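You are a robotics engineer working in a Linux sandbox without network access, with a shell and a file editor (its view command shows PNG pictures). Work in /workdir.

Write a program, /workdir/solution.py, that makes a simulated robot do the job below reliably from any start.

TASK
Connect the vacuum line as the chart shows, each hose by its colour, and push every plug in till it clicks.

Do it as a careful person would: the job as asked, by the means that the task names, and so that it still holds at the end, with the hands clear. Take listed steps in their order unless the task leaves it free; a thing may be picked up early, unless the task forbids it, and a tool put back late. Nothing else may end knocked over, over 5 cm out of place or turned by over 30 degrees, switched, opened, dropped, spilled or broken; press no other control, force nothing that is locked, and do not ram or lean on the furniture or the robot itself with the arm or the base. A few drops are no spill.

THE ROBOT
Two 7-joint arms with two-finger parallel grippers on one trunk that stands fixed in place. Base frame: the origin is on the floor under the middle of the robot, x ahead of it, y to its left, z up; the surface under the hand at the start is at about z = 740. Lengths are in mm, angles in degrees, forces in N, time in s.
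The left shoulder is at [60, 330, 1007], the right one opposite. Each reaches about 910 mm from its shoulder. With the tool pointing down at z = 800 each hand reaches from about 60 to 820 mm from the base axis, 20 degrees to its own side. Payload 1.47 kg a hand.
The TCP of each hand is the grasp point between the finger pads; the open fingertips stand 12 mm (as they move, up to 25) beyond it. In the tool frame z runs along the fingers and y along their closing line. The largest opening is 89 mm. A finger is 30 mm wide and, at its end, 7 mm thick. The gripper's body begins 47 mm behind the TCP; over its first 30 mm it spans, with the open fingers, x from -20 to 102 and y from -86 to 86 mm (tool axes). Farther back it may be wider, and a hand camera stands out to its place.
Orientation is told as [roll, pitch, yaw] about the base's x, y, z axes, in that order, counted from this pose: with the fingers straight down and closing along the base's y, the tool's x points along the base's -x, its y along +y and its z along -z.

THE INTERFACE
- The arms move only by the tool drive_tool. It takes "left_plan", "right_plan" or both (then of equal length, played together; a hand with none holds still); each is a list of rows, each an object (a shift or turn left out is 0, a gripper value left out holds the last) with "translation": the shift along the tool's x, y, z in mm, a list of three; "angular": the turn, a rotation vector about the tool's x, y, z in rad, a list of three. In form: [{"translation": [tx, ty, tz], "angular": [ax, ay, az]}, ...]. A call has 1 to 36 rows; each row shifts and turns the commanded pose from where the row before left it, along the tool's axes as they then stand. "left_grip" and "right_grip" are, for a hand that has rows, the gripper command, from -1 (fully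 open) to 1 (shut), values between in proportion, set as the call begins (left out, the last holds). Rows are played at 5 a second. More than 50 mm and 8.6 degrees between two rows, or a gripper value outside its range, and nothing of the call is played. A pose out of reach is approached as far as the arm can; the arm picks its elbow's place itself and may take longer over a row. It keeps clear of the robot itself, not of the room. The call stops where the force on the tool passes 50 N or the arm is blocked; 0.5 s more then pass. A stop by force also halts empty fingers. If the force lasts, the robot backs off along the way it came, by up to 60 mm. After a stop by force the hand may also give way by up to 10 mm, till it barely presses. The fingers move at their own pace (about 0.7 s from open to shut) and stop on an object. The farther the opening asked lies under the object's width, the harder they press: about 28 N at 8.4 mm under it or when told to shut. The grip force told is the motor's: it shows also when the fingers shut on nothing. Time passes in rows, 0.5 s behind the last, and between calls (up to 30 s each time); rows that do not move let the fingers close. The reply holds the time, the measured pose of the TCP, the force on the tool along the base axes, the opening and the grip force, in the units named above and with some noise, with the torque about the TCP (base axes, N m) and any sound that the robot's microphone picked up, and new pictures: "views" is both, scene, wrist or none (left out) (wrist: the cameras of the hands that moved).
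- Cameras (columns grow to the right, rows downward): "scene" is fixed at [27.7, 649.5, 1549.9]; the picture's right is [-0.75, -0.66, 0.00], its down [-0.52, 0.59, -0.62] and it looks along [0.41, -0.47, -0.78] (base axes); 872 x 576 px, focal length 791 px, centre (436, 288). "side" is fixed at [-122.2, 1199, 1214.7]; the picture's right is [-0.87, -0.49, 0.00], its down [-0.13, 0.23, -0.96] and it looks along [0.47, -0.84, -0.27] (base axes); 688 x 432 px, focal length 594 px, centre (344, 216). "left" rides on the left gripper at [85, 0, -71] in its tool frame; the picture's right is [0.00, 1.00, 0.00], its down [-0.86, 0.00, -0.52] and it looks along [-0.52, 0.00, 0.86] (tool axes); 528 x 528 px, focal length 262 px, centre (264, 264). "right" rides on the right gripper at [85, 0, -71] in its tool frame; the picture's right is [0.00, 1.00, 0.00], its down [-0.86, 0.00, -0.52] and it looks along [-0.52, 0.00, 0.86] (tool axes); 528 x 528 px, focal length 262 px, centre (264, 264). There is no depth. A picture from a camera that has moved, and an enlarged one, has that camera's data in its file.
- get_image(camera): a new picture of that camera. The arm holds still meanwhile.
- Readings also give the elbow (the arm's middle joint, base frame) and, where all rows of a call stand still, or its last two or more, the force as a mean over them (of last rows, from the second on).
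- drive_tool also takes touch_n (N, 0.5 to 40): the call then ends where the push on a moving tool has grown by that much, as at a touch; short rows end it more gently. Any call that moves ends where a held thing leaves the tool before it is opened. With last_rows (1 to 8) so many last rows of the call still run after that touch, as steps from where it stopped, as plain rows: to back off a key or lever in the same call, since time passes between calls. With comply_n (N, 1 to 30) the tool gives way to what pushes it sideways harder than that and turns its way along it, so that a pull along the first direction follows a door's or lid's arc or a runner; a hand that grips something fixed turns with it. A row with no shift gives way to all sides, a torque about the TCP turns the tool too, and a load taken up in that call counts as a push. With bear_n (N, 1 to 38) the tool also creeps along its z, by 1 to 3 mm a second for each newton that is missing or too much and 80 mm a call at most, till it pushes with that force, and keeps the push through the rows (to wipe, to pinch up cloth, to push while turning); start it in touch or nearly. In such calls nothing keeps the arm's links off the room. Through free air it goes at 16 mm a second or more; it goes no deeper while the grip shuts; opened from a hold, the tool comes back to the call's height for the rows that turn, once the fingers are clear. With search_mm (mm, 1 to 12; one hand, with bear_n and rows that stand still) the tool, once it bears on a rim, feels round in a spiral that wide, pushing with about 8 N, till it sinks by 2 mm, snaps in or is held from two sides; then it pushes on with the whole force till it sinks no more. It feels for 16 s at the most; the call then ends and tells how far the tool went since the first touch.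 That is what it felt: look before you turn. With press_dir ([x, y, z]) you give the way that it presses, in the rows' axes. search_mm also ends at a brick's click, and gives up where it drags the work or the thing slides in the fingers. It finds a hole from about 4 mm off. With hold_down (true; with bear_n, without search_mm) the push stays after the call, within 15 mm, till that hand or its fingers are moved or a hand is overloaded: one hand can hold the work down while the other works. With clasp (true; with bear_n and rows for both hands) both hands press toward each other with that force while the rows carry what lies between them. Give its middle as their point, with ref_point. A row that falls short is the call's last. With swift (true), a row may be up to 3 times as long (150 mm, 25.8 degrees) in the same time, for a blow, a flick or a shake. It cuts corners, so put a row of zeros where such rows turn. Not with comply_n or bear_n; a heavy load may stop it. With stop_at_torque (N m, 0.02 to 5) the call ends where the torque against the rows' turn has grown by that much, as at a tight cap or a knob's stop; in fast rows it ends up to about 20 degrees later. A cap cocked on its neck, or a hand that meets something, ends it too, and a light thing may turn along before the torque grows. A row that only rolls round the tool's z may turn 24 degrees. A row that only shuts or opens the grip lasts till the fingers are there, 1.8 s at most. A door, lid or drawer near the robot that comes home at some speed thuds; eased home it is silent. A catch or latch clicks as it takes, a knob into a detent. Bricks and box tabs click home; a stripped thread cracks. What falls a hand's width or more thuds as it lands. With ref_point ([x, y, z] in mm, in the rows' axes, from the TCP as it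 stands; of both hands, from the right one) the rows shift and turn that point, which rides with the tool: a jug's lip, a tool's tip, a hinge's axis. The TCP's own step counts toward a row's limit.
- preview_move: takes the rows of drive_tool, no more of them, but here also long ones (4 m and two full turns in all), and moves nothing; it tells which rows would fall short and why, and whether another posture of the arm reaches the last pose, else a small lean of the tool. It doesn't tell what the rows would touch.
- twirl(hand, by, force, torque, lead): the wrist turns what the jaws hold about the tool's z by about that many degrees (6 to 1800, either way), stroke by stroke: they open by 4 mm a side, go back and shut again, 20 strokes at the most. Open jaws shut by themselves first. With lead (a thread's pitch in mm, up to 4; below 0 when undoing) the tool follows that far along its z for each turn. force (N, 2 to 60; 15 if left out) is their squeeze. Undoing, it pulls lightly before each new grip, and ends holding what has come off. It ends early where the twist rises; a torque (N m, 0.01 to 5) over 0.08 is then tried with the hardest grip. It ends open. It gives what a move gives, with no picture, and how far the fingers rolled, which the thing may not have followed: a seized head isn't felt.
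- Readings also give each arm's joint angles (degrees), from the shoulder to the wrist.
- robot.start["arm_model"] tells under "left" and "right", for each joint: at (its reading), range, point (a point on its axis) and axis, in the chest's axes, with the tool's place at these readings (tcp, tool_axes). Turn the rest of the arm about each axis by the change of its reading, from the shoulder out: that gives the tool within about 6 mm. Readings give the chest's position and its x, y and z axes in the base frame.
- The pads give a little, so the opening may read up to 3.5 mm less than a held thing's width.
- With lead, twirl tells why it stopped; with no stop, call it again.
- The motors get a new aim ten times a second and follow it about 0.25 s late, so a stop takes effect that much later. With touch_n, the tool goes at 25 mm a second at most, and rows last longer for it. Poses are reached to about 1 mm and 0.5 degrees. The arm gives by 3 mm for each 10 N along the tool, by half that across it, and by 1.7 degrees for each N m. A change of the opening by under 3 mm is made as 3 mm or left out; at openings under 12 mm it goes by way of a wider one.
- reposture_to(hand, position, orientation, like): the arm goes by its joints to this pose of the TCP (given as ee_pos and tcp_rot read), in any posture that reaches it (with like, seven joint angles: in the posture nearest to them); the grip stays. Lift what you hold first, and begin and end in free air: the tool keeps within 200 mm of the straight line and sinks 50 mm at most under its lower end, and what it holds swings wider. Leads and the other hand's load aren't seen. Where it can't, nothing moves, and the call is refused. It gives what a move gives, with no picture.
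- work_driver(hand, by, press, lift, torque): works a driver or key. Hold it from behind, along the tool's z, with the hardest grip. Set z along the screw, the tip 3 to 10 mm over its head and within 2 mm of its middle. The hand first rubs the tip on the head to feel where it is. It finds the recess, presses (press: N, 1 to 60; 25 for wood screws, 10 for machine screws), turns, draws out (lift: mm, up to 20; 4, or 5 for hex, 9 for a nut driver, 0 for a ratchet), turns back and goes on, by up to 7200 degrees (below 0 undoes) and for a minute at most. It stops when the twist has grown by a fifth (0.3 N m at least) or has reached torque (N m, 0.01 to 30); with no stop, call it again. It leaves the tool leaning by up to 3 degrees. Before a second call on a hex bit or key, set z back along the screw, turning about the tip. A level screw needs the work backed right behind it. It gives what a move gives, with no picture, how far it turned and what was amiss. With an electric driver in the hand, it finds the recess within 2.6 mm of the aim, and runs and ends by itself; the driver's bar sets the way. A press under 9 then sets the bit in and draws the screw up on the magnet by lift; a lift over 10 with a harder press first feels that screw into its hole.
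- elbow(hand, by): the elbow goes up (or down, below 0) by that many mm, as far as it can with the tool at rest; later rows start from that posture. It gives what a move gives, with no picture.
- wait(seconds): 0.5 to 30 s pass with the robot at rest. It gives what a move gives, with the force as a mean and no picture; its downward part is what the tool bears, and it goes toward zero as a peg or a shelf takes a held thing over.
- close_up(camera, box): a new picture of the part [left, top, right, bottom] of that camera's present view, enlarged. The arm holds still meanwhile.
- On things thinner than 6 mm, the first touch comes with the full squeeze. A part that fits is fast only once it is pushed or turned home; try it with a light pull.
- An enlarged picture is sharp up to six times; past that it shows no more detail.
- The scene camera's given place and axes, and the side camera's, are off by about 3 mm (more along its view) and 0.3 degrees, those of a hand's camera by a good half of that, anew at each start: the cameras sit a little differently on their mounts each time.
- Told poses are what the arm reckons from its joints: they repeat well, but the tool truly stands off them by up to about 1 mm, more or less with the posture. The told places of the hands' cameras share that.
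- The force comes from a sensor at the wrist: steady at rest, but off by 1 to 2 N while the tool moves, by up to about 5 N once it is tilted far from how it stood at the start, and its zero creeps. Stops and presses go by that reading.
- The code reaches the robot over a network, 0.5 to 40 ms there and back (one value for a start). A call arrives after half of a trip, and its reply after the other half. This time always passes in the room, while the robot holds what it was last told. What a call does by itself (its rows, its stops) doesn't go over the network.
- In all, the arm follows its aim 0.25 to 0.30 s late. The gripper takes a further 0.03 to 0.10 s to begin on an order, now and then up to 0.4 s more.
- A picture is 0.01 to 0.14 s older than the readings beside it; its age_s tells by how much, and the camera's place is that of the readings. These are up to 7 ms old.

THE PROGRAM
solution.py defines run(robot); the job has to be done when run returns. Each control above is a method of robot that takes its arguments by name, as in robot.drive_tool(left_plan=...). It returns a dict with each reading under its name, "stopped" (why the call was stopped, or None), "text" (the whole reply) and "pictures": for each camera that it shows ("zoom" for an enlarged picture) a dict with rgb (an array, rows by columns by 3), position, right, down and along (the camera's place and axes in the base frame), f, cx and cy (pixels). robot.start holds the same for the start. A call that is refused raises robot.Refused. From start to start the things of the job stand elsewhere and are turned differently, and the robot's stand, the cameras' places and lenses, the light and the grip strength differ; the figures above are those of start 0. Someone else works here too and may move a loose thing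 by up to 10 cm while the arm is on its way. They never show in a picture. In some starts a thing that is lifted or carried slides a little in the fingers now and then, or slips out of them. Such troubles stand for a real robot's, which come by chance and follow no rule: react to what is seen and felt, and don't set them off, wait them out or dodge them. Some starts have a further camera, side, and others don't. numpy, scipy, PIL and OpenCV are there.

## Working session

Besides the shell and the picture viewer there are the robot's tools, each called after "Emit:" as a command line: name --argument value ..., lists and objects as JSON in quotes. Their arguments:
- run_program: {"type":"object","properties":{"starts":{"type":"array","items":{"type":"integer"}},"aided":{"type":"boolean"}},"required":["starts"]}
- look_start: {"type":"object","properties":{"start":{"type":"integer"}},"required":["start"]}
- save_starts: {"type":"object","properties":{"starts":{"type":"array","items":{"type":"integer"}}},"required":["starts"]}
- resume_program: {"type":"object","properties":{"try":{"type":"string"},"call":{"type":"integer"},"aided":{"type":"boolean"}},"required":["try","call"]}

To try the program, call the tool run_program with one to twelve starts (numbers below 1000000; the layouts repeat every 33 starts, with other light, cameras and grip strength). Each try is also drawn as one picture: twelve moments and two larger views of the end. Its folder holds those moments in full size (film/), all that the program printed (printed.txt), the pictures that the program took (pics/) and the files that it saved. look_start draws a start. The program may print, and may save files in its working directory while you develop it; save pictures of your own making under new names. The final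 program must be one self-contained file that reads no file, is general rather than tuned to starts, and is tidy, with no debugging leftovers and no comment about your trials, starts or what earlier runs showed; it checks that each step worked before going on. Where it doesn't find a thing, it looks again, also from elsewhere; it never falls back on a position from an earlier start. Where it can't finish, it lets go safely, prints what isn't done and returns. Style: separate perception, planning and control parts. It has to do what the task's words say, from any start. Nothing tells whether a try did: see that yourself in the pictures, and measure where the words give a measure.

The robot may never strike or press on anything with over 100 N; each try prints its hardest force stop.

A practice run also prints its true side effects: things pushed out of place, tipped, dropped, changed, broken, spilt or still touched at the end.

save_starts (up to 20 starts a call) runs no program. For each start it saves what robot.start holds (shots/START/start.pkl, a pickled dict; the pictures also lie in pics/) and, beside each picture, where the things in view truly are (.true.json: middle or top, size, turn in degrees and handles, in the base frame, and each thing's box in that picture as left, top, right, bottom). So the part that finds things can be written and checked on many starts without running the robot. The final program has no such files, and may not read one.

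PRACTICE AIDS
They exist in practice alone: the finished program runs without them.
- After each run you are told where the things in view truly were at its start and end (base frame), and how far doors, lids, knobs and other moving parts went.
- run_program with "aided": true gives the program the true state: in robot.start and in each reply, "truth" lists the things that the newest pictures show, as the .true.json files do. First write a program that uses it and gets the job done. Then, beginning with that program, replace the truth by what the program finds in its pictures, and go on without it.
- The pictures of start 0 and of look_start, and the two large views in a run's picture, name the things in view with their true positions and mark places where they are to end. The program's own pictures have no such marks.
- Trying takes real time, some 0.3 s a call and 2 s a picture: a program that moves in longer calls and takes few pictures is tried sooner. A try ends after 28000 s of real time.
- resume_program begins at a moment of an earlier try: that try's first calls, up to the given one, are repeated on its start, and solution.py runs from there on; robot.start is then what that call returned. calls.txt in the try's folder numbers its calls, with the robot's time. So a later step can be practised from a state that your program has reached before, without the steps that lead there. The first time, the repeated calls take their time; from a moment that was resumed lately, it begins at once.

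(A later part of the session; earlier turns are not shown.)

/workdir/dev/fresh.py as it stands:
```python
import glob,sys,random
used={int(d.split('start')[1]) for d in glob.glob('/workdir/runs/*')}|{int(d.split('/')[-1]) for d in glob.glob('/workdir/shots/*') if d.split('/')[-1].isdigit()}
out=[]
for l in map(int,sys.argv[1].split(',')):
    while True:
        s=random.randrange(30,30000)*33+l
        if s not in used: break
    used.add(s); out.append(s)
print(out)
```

View /workdir/runs/047_start243001/film.png

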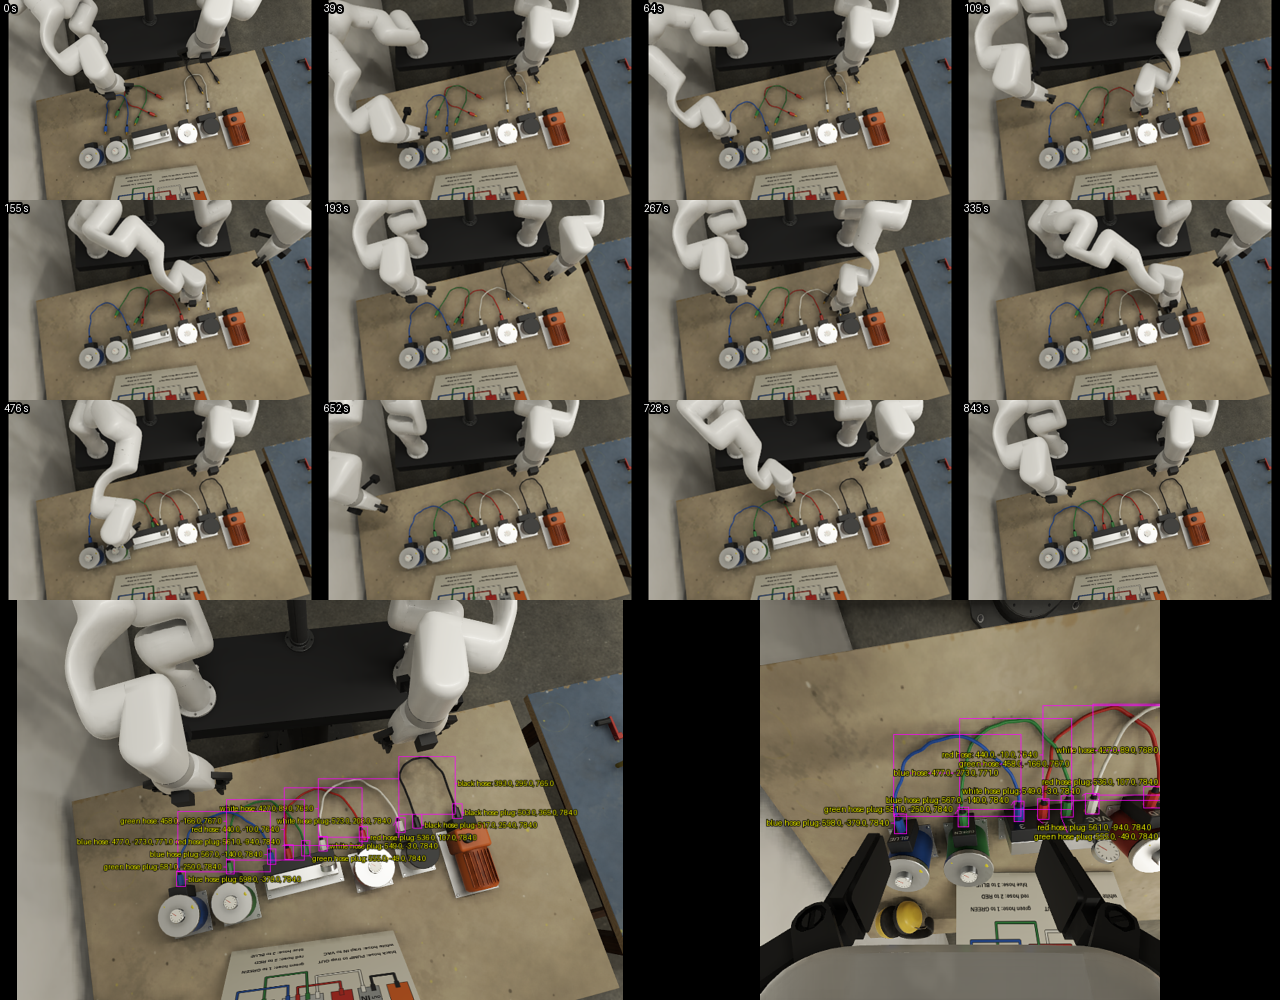

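Emit:
run_program --starts '[674718,644524,13796,941295,130057,363236,850845,921070,336146,505074,78452,489204]'

```text
start 674718: the program ran to its end; ended at 575 s after 364 calls; force stops 0; side effects: none; picture: runs/048_start674718/film.png
truly, at the start (base frame, mm): black hose middle [317.0, 411.0, 748.0]; black hose plug middle [418.0, 497.0, 753.0], turned -76.0 degrees; black hose plug middle [447.0, 384.0, 753.0], turned -76.0 degrees; white hose middle [340.0, 257.0, 748.0]; white hose plug middle [458.0, 317.0, 753.0], turned -89.0 degrees; white hose plug middle [460.0, 201.0, 753.0], turned -89.0 degrees; red hose middle [347.0, -8.0, 750.0]; red hose plug middle [473.0, 27.0, 753.0], turned -99.0 degrees; red hose plug middle [456.0, -85.0, 753.0], turned -100.0 degrees; green hose middle [260.0, 23.0, 748.0]; green hose plug middle [373.0, 92.0, 753.0], turned -84.0 degrees; green hose plug middle [385.0, -23.0, 753.0], turned -85.0 degrees; blue hose middle [310.0, -282.0, 748.0]; blue hose plug middle [401.0, -186.0, 753.0], turned -70.0 degrees; blue hose plug middle [441.0, -295.0, 753.0], turned -70.0 degrees
truly, at the end (base frame, mm): black hose middle [382.0, 405.0, 765.0]; black hose plug middle [498.0, 464.0, 784.0], turned -88.0 degrees; black hose plug middle [501.0, 352.0, 784.0], turned -88.0 degrees; white hose middle [396.0, 196.0, 765.0]; white hose plug middle [502.0, 306.0, 784.0], turned -88.0 degrees; white hose plug middle [508.0, 93.0, 784.0], turned -88.0 degrees; red hose middle [396.0, 99.0, 769.0]; red hose plug middle [505.0, 204.0, 784.0], turned -88.0 degrees; red hose plug middle [511.0, 1.0, 784.0], turned -89.0 degrees; green hose middle [402.0, -57.0, 765.0]; green hose plug middle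 [509.0, 47.0, 784.0], turned -88.0 degrees; green hose plug middle [515.0, -156.0, 784.0], turned -89.0 degrees; blue hose middle [409.0, -168.0, 770.0]; blue hose plug middle [512.0, -45.0, 784.0], turned -88.0 degrees; blue hose plug middle [519.0, -285.0, 784.0], turned -89.0 degrees

start 644524: the program ran to its end; ended at 543 s after 341 calls; force stops 0; side effects: none; picture: runs/048_start644524/film.png
truly, at the start (base frame, mm): black hose middle [339.0, 289.0, 742.0]; black hose plug middle [438.0, 377.0, 747.0], turned -74.0 degrees; black hose plug middle [470.0, 265.0, 747.0], turned -74.0 degrees; white hose middle [291.0, 75.0, 744.0]; white hose plug middle [381.0, 179.0, 747.0], turned -62.0 degrees; white hose plug middle [410.0, 85.0, 747.0], turned -55.0 degrees; red hose middle [326.0, -25.0, 744.0]; red hose plug middle [451.0, -12.0, 747.0], turned -110.0 degrees; red hose plug middle [431.0, -102.0, 747.0], turned -102.0 degrees; green hose middle [336.0, -222.0, 742.0]; green hose plug middle [459.0, -172.0, 747.0], turned -94.0 degrees; green hose plug middle [451.0, -288.0, 747.0], turned -94.0 degrees; blue hose middle [322.0, -454.0, 742.0]; blue hose plug middle [420.0, -365.0, 747.0], turned -74.0 degrees; blue hose plug middle [452.0, -476.0, 747.0], turned -74.0 degrees
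truly, at the end (base frame, mm): black hose middle [383.0, 260.0, 759.0]; black hose plug middle [500.0, 317.0, 778.0], turned -89.0 degrees; black hose plug middle [501.0, 205.0, 778.0], turned -89.0 degrees; white hose middle [393.0, 51.0, 758.0]; white hose plug middle [502.0, 158.0, 778.0], turned -89.0 degrees; white hose plug middle [504.0, -54.0, 778.0], turned -90.0 degrees; red hose middle [393.0, -46.0, 762.0]; red hose plug middle [503.0, 56.0, 778.0], turned -89.0 degrees; red hose plug middle [505.0, -146.0, 778.0], turned -89.0 degrees; green hose middle [395.0, -203.0, 758.0]; green hose plug middle [505.0, -101.0, 778.0], turned -89.0 degrees; green hose plug middle [507.0, -303.0, 778.0], turned -90.0 degrees; blue hose middle [401.0, -313.0, 763.0]; blue hose plug middle [506.0, -192.0, 778.0], turned -89.0 degrees; blue hose plug middle [508.0, -433.0, 778.0], turned -90.0 degrees

start 13796: the program ran to its end; ended at 636 s after 394 calls; force stops 0; side effects: none; picture: runs/048_start13796/film.png
truly, at the start (base frame, mm): black hose middle [351.0, 357.0, 748.0]; black hose plug middle [482.0, 380.0, 751.0], turned -105.0 degrees; black hose plug middle [448.0, 264.0, 751.0], turned -109.0 degrees; white hose middle [361.0, 255.0, 748.0]; white hose plug middle [469.0, 331.0, 751.0], turned -81.0 degrees; white hose plug middle [487.0, 226.0, 751.0], turned -75.0 degrees; red hose middle [374.0, 156.0, 748.0]; red hose plug middle [508.0, 165.0, 751.0], turned -112.0 degrees; red hose plug middle [462.0, 58.0, 751.0], turned -112.0 degrees; green hose middle [401.0, -48.0, 746.0]; green hose plug middle [535.0, -6.0, 751.0], turned -97.0 degrees; green hose plug middle [497.0, -144.0, 751.0], turned -108.0 degrees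; blue hose middle [406.0, -199.0, 746.0]; blue hose plug middle [529.0, -184.0, 751.0], turned -112.0 degrees; blue hose plug middle [510.0, -289.0, 751.0], turned -107.0 degrees
truly, at the end (base frame, mm): black hose middle [417.0, 406.0, 763.0]; black hose plug middle [529.0, 472.0, 782.0], turned -85.0 degrees; black hose plug middle [539.0, 361.0, 782.0], turned -85.0 degrees; white hose middle [444.0, 200.0, 762.0]; white hose plug middle [543.0, 315.0, 782.0], turned -84.0 degrees; white hose plug middle [563.0, 103.0, 782.0], turned -85.0 degrees; red hose middle [451.0, 103.0, 763.0]; red hose plug middle [553.0, 213.0, 782.0], turned -84.0 degrees; red hose plug middle [571.0, 11.0, 782.0], turned -85.0 degrees; green hose middle [466.0, -54.0, 764.0]; green hose plug middle [567.0, 57.0, 782.0], turned -85.0 degrees; green hose plug middle [585.0, -145.0, 782.0], turned -85.0 degrees; blue hose middle [480.0, -164.0, 768.0]; blue hose plug middle [575.0, -35.0, 782.0], turned -84.0 degrees; blue hose plug middle [597.0, -274.0, 782.0], turned -85.0 degrees

start 941295: the program ran to its end; ended at 568 s after 349 calls; force stops 0; side effects: none; picture: runs/048_start941295/film.png
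truly, at the start (base frame, mm): black hose middle [391.0, 245.0, 736.0]; black hose plug middle [483.0, 340.0, 740.0], turned -70.0 degrees; black hose plug middle [523.0, 232.0, 740.0], turned -70.0 degrees; white hose middle [431.0, 0.0, 736.0]; white hose plug middle [544.0, 69.0, 740.0], turned -84.0 degrees; white hose plug middle [556.0, -46.0, 740.0], turned -84.0 degrees; red hose middle [524.0, -3.0, 738.0]; red hose plug middle [660.0, 21.0, 740.0], turned -111.0 degrees; red hose plug middle [618.0, -88.0, 740.0], turned -111.0 degrees; green hose middle [532.0, -217.0, 736.0]; green hose plug middle [644.0, -153.0, 740.0], turned -88.0 degrees; green hose plug middle [657.0, -269.0, 740.0], turned -88.0 degrees; blue hose middle [498.0, -355.0, 737.0]; blue hose plug middle [564.0, -223.0, 741.0], turned -47.0 degrees; blue hose plug middle [632.0, -361.0, 740.0], turned -63.0 degrees
truly, at the end (base frame, mm): black hose middle [504.0, 260.0, 753.0]; black hose plug middle [608.0, 338.0, 772.0], turned -79.0 degrees; black hose plug middle [630.0, 228.0, 772.0], turned -78.0 degrees; white hose middle [553.0, 57.0, 752.0]; white hose plug middle [639.0, 183.0, 772.0], turned -78.0 degrees; white hose plug middle [681.0, -26.0, 771.0], turned -79.0 degrees; red hose middle [573.0, -47.0, 757.0]; red hose plug middle [659.0, 83.0, 772.0], turned -78.0 degrees; red hose plug middle [700.0, -116.0, 772.0], turned -79.0 degrees; green hose middle [602.0, -192.0, 752.0]; green hose plug middle [690.0, -71.0, 772.0], turned -78.0 degrees; green hose plug middle [730.0, -270.0, 772.0], turned -79.0 degrees; blue hose middle [629.0, -300.0, 756.0]; blue hose plug middle [709.0, -161.0, 772.0], turned -78.0 degrees; blue hose plug middle [756.0, -397.0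, 772.0], turned -79.0 degrees

start 130057: the program ran to its end; ended at 556 s after 361 calls; force stops 0; side effects: none; picture: runs/048_start130057/film.png
truly, at the start (base frame, mm): black hose middle [257.0, 321.0, 754.0]; black hose plug middle [304.0, 445.0, 758.0], turned -47.0 degrees; black hose plug middle [384.0, 361.0, 758.0], turned -47.0 degrees; white hose middle [329.0, 215.0, 754.0]; white hose plug middle [433.0, 295.0, 758.0], turned -78.0 degrees; white hose plug middle [458.0, 182.0, 758.0], turned -80.0 degrees; red hose middle [317.0, 83.0, 754.0]; red hose plug middle [441.0, 134.0, 758.0], turned -92.0 degrees; red hose plug middle [431.0, 18.0, 758.0], turned -95.0 degrees; green hose middle [322.0, -84.0, 756.0]; green hose plug middle [450.0, -50.0, 758.0], turned -102.0 degrees; green hose plug middle [427.0, -171.0, 759.0], turned -105.0 degrees; blue hose middle [391.0, -192.0, 754.0]; blue hose plug middle [507.0, -131.0, 758.0], turned -90.0 degrees; blue hose plug middle [512.0, -247.0, 758.0], turned -88.0 degrees
truly, at the end (base frame, mm): black hose middle [372.0, 383.0, 771.0]; black hose plug middle [485.0, 447.0, 790.0], turned -86.0 degrees; black hose plug middle [494.0, 335.0, 789.0], turned -85.0 degrees; white hose middle [395.0, 175.0, 774.0]; white hose plug middle [497.0, 289.0, 790.0], turned -85.0 degrees; white hose plug middle [514.0, 77.0, 790.0], turned -86.0 degrees; red hose middle [403.0, 78.0, 770.0]; red hose plug middle [505.0, 187.0, 790.0], turned -85.0 degrees; red hose plug middle [521.0, -15.0, 790.0], turned -86.0 degrees; green hose middle [414.0, -79.0, 774.0]; green hose plug middle [517.0, 31.0, 790.0], turned -85.0 degrees; green hose plug middle [533.0, -171.0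, 790.0], turned -86.0 degrees; blue hose middle [429.0, -189.0, 772.0]; blue hose plug middle [525.0, -61.0, 790.0], turned -85.0 degrees; blue hose plug middle [543.0, -301.0, 790.0], turned -86.0 degrees

start 363236: the program ran to its end; ended at 572 s after 357 calls; force stops 0; side effects: none; picture: runs/048_start363236/film.png
truly, at the start (base frame, mm): black hose middle [294.0, 205.0, 738.0]; black hose plug middle [411.0, 267.0, 742.0], turned -88.0 degrees; black hose plug middle [415.0, 151.0, 742.0], turned -88.0 degrees; white hose middle [297.0, 24.0, 739.0]; white hose plug middle [402.0, 93.0, 742.0], turned -85.0 degrees; white hose plug middle [428.0, -14.0, 742.0], turned -83.0 degrees; red hose middle [309.0, 15.0, 739.0]; red hose plug middle [443.0, 29.0, 742.0], turned -106.0 degrees; red hose plug middle [398.0, -84.0, 742.0], turned -113.0 degrees; green hose middle [323.0, -205.0, 738.0]; green hose plug middle [434.0, -141.0, 742.0], turned -83.0 degrees; green hose plug middle [442.0, -213.0, 742.0], turned -67.0 degrees; blue hose middle [370.0, -336.0, 738.0]; blue hose plug middle [503.0, -340.0, 742.0], turned -115.0 degrees; blue hose plug middle [449.0, -442.0, 742.0], turned -118.0 degrees
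truly, at the end (base frame, mm): black hose middle [399.0, 293.0, 755.0]; black hose plug middle [514.0, 355.0, 773.0], turned -87.0 degrees; black hose plug middle [520.0, 243.0, 773.0], turned -87.0 degrees; white hose middle [419.0, 84.0, 754.0]; white hose plug middle [522.0, 197.0, 773.0], turned -87.0 degrees; white hose plug middle [534.0, -16.0, 773.0], turned -87.0 degrees; red hose middle [422.0, -12.0, 757.0]; red hose plug middle [528.0, 95.0, 773.0], turned -86.0 degrees; red hose plug middle [539.0, -108.0, 773.0], turned -87.0 degrees; green hose middle [432.0, -169.0, 754.0]; green hose plug middle [536.0, -62.0, 773.0], turned -87.0 degrees; green hose plug middle [547.0, -264.0, 773.0], turned -87.0 degrees; blue hose middle [442.0, -280.0, 759.0]; blue hose plug middle [541.0, -154.0, 773.0], turned -87.0 degrees; blue hose plug middle [555.0, -394.0, 773.0], turned -87.0 degrees

start 850845: the program ran to its end; ended at 675 s after 427 calls; force stops 0; side effects: none; picture: runs/048_start850845/film.png
truly, at the start (base frame, mm): black hose middle [225.0, 217.0, 751.0]; black hose plug middle [347.0, 260.0, 753.0], turned -97.0 degrees; black hose plug middle [341.0, 150.0, 754.0], turned -96.0 degrees; white hose middle [305.0, 163.0, 749.0]; white hose plug middle [430.0, 206.0, 753.0], turned -97.0 degrees; white hose plug middle [416.0, 91.0, 753.0], turned -97.0 degrees; red hose middle [297.0, -103.0, 750.0]; red hose plug middle [427.0, -55.0, 753.0], turned -94.0 degrees; red hose plug middle [402.0, -180.0, 754.0], turned -98.0 degrees; green hose middle [382.0, -217.0, 749.0]; green hose plug middle [484.0, -139.0, 753.0], turned -81.0 degrees; green hose plug middle [513.0, -252.0, 753.0], turned -80.0 degrees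; blue hose middle [389.0, -235.0, 758.0]; blue hose plug middle [520.0, -198.0, 755.0], turned -98.0 degrees; blue hose plug middle [493.0, -309.0, 753.0], turned -97.0 degrees
truly, at the end (base frame, mm): black hose middle [394.0, 298.0, 765.0]; black hose plug middle [509.0, 358.0, 785.0], turned -88.0 degrees; black hose plug middle [513.0, 246.0, 784.0], turned -88.0 degrees; white hose middle [409.0, 90.0, 765.0]; white hose plug middle [515.0, 200.0, 785.0], turned -87.0 degrees; white hose plug middle [522.0, -12.0, 785.0], turned -88.0 degrees; red hose middle [410.0, -7.0, 768.0]; red hose plug middle [518.0, 98.0, 785.0], turned -88.0 degrees; red hose plug middle [526.0, -104.0, 784.0], turned -88.0 degrees; green hose middle [417.0, -165.0, 765.0]; green hose plug middle [524.0, -59.0, 785.0], turned -88.0 degrees; green hose plug middle [531.0, -261.0, 785.0], turned -88.0 degrees; blue hose middle [426.0, -274.0, 770.0]; blue hose plug middle [527.0, -151.0, 785.0], turned -88.0 degrees; blue hose plug middle [536.0, -391.0, 785.0], turned -88.0 degrees

start 921070: the program ran to its end; ended at 536 s after 338 calls; force stops 0; side effects: none; picture: runs/048_start921070/film.png
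truly, at the start (base frame, mm): black hose middle [245.0, 376.0, 743.0]; black hose plug middle [358.0, 445.0, 748.0], turned -84.0 degrees; black hose plug middle [370.0, 330.0, 748.0], turned -84.0 degrees; white hose middle [268.0, 194.0, 743.0]; white hose plug middle [374.0, 274.0, 748.0], turned -79.0 degrees; white hose plug middle [396.0, 160.0, 748.0], turned -79.0 degrees; red hose middle [346.0, 43.0, 743.0]; red hose plug middle [459.0, 113.0, 748.0], turned -84.0 degrees; red hose plug middle [471.0, -2.0, 748.0], turned -84.0 degrees; green hose middle [265.0, -65.0, 744.0]; green hose plug middle [327.0, 50.0, 748.0], turned -55.0 degrees; green hose plug middle [397.0, -43.0, 748.0], turned -56.0 degrees; blue hose middle [248.0, -129.0, 746.0]; blue hose plug middle [374.0, -124.0, 748.0], turned -117.0 degrees; blue hose plug middle [336.0, -237.0, 748.0], turned -118.0 degrees
truly, at the end (base frame, mm): black hose middle [365.0, 379.0, 761.0]; black hose plug middle [478.0, 443.0, 780.0], turned -86.0 degrees; black hose plug middle [485.0, 331.0, 779.0], turned -86.0 degrees; white hose middle [385.0, 173.0, 763.0]; white hose plug middle [488.0, 285.0, 779.0], turned -86.0 degrees; white hose plug middle [501.0, 73.0, 779.0], turned -87.0 degrees; red hose middle [390.0, 75.0, 760.0]; red hose plug middle [494.0, 184.0, 779.0], turned -86.0 degrees; red hose plug middle [507.0, -19.0, 779.0], turned -87.0 degrees; green hose middle [399.0, -81.0, 764.0]; green hose plug middle [504.0, 27.0, 779.0], turned -86.0 degrees; green hose plug middle [517.0, -175.0, 779.0], turned -87.0 degrees; blue hose middle [412.0, -192.0, 763.0]; blue hose plug middle [510.0, -65.0, 779.0], turned -86.0 degrees; blue hose plug middle [525.0, -305.0, 779.0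], turned -87.0 degrees

start 336146: the program ran to its end; ended at 514 s after 333 calls; force stops 0; side effects: none; picture: runs/048_start336146/film.png
truly, at the start (base frame, mm): black hose middle [271.0, 285.0, 745.0]; black hose plug middle [403.0, 272.0, 750.0], turned -122.0 degrees; black hose plug middle [342.0, 173.0, 750.0], turned -122.0 degrees; white hose middle [258.0, -72.0, 748.0]; white hose plug middle [358.0, 9.0, 750.0], turned -78.0 degrees; white hose plug middle [389.0, -92.0, 750.0], turned -75.0 degrees; red hose middle [339.0, -94.0, 745.0]; red hose plug middle [466.0, -44.0, 750.0], turned -94.0 degrees; red hose plug middle [449.0, -161.0, 750.0], turned -92.0 degrees; green hose middle [273.0, -260.0, 745.0]; green hose plug middle [379.0, -181.0, 750.0], turned -79.0 degrees; green hose plug middle [401.0, -295.0, 750.0], turned -79.0 degrees; blue hose middle [354.0, -406.0, 745.0]; blue hose plug middle [473.0, -348.0, 750.0], turned -90.0 degrees; blue hose plug middle [473.0, -464.0, 750.0], turned -90.0 degrees
truly, at the end (base frame, mm): black hose middle [387.0, 229.0, 763.0]; black hose plug middle [505.0, 285.0, 781.0], turned -90.0 degrees; black hose plug middle [505.0, 173.0, 781.0], turned -90.0 degrees; white hose middle [395.0, 21.0, 765.0]; white hose plug middle [505.0, 127.0, 781.0], turned -90.0 degrees; white hose plug middle [505.0, -86.0, 781.0], turned -90.0 degrees; red hose middle [395.0, -76.0, 762.0]; red hose plug middle [505.0, 25.0, 781.0], turned -90.0 degrees; red hose plug middle [506.0, -178.0, 781.0], turned -90.0 degrees; green hose middle [394.0, -233.0, 764.0]; green hose plug middle [505.0, -132.0, 781.0], turned -90.0 degrees; green hose plug middle [506.0, -335.0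, 781.0], turned -90.0 degrees; blue hose middle [399.0, -344.0, 768.0]; blue hose plug middle [506.0, -224.0, 781.0], turned -89.0 degrees; blue hose plug middle [506.0, -464.0, 781.0], turned -91.0 degrees

start 505074: the program ran to its end; ended at 611 s after 389 calls; force stops 0; side effects: none; picture: runs/048_start505074/film.png
truly, at the start (base frame, mm): black hose middle [411.0, 134.0, 742.0]; black hose plug middle [504.0, 241.0, 744.0], turned -63.0 degrees; black hose plug middle [534.0, 125.0, 745.0], turned -65.0 degrees; white hose middle [401.0, 4.0, 741.0]; white hose plug middle [498.0, 91.0, 745.0], turned -80.0 degrees; white hose plug middle [538.0, -39.0, 744.0], turned -83.0 degrees; red hose middle [518.0, 7.0, 743.0]; red hose plug middle [646.0, 54.0, 744.0], turned -99.0 degrees; red hose plug middle [627.0, -61.0, 744.0], turned -99.0 degrees; green hose middle [545.0, -249.0, 742.0]; green hose plug middle [608.0, -132.0, 744.0], turned -54.0 degrees; green hose plug middle [676.0, -226.0, 744.0], turned -54.0 degrees; blue hose middle [486.0, -315.0, 740.0]; blue hose plug middle [571.0, -213.0, 744.0], turned -65.0 degrees; blue hose plug middle [618.0, -319.0, 744.0], turned -66.0 degrees
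truly, at the end (base frame, mm): black hose middle [498.0, 254.0, 763.0]; black hose plug middle [585.0, 363.0, 776.0], turned -76.0 degrees; black hose plug middle [611.0, 254.0, 776.0], turned -76.0 degrees; white hose middle [540.0, 99.0, 757.0]; white hose plug middle [621.0, 210.0, 776.0], turned -77.0 degrees; white hose plug middle [671.0, 3.0, 776.0], turned -77.0 degrees; red hose middle [562.0, -20.0, 760.0]; red hose plug middle [645.0, 110.0, 776.0], turned -76.0 degrees; red hose plug middle [693.0, -87.0, 776.0], turned -77.0 degrees; green hose middle [596.0, -167.0, 765.0]; green hose plug middle [682.0, -42.0, 776.0], turned -76.0 degrees; green hose plug middle [729.0, -240.0, 776.0], turned -77.0 degrees; blue hose middle [629.0, -273.0, 759.0]; blue hose plug middle [703.0, -132.0, 776.0], turned -76.0 degrees; blue hose plug middle [759.0, -366.0, 776.0], turned -77.0 degrees

start 78452: the program ran to its end; ended at 578 s after 357 calls; force stops 0; side effects: none; picture: runs/048_start78452/film.png
truly, at the start (base frame, mm): black hose middle [452.0, 196.0, 745.0]; black hose plug middle [557.0, 282.0, 747.0], turned -74.0 degrees; black hose plug middle [578.0, 169.0, 747.0], turned -75.0 degrees; white hose middle [492.0, 219.0, 744.0]; white hose plug middle [624.0, 216.0, 747.0], turned -120.0 degrees; white hose plug middle [557.0, 91.0, 748.0], turned -131.0 degrees; red hose middle [506.0, -113.0, 743.0]; red hose plug middle [634.0, -81.0, 747.0], turned -102.0 degrees; red hose plug middle [610.0, -195.0, 747.0], turned -102.0 degrees; green hose middle [450.0, -95.0, 745.0]; green hose plug middle [550.0, -13.0, 747.0], turned -76.0 degrees; green hose plug middle [580.0, -114.0, 747.0], turned -75.0 degrees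; blue hose middle [507.0, -357.0, 743.0]; blue hose plug middle [628.0, -302.0, 747.0], turned -91.0 degrees; blue hose plug middle [625.0, -418.0, 747.0], turned -91.0 degrees
truly, at the end (base frame, mm): black hose middle [632.0, 288.0, 760.0]; black hose plug middle [753.0, 353.0, 779.0], turned -96.0 degrees; black hose plug middle [740.0, 242.0, 779.0], turned -95.0 degrees; white hose middle [625.0, 125.0, 765.0]; white hose plug middle [735.0, 197.0, 779.0], turned -97.0 degrees; white hose plug middle [712.0, -15.0, 779.0], turned -97.0 degrees; red hose middle [603.0, 7.0, 762.0]; red hose plug middle [724.0, 95.0, 779.0], turned -96.0 degrees; red hose plug middle [702.0, -107.0, 779.0], turned -97.0 degrees; green hose middle [585.0, -150.0, 761.0]; green hose plug middle [707.0, -61.0, 779.0], turned -96.0 degrees; green hose plug middle [685.0, -263.0, 779.0], turned -96.0 degrees; blue hose middle [578.0, -260.0, 764.0]; blue hose plug middle [697.0, -153.0, 779.0], turned -96.0 degrees; blue hose plug middle [671.0, -392.0, 779.0], turned -97.0 degrees

start 489204: the program ran to its end; ended at 562 s after 348 calls; force stops 0; side effects: none; picture: runs/048_start489204/film.png
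truly, at the start (base frame, mm): black hose middle [250.0, 409.0, 741.0]; black hose plug middle [375.0, 452.0, 745.0], turned -97.0 degrees; black hose plug middle [362.0, 337.0, 745.0], turned -97.0 degrees; white hose middle [353.0, 84.0, 746.0]; white hose plug middle [442.0, 175.0, 745.0], turned -76.0 degrees; white hose plug middle [492.0, 60.0, 745.0], turned -76.0 degrees; red hose middle [344.0, 88.0, 741.0]; red hose plug middle [481.0, 133.0, 745.0], turned -92.0 degrees; red hose plug middle [444.0, 15.0, 745.0], turned -95.0 degrees; green hose middle [341.0, -98.0, 741.0]; green hose plug middle [463.0, -45.0, 745.0], turned -93.0 degrees; green hose plug middle [457.0, -161.0, 745.0], turned -93.0 degrees; blue hose middle [254.0, -278.0, 740.0]; blue hose plug middle [367.0, -207.0, 745.0], turned -84.0 degrees; blue hose plug middle [379.0, -322.0, 745.0], turned -84.0 degrees
truly, at the end (base frame, mm): black hose middle [369.0, 363.0, 758.0]; black hose plug middle [479.0, 432.0, 777.0], turned -84.0 degrees; black hose plug middle [491.0, 320.0, 777.0], turned -84.0 degrees; white hose middle [398.0, 157.0, 761.0]; white hose plug middle [496.0, 274.0, 777.0], turned -84.0 degrees; white hose plug middle [519.0, 63.0, 777.0], turned -84.0 degrees; red hose middle [408.0, 61.0, 758.0]; red hose plug middle [507.0, 173.0, 777.0], turned -84.0 degrees; red hose plug middle [529.0, -29.0, 777.0], turned -84.0 degrees; green hose middle [425.0, -96.0, 758.0]; green hose plug middle [524.0, 17.0, 777.0], turned -84.0 degrees; green hose plug middle [546.0, -185.0, 777.0], turned -84.0 degrees; blue hose middle [442.0, -205.0, 759.0]; blue hose plug middle [534.0, -75.0, 777.0], turned -84.0 degrees; blue hose plug middle [560.0, -314.0, 777.0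], turned -84.0 degrees
```

```bash
cd /workdir; cat runs/048_*/printed.txt | head; python3 dev/fresh.py 13,14,15,18,19,20,21,23,24,25,27,28; python3 dev/fresh.py 29,30,31,32; md5sum solution.py
```

```text
[461023, 813035, 372717, 534618, 429580, 751496, 200067, 725561, 562641, 945871, 549939, 268681]
[396095, 225849, 58507, 41546]
114f4e95cb79d080220e4a24e475f33c  solution.py
```

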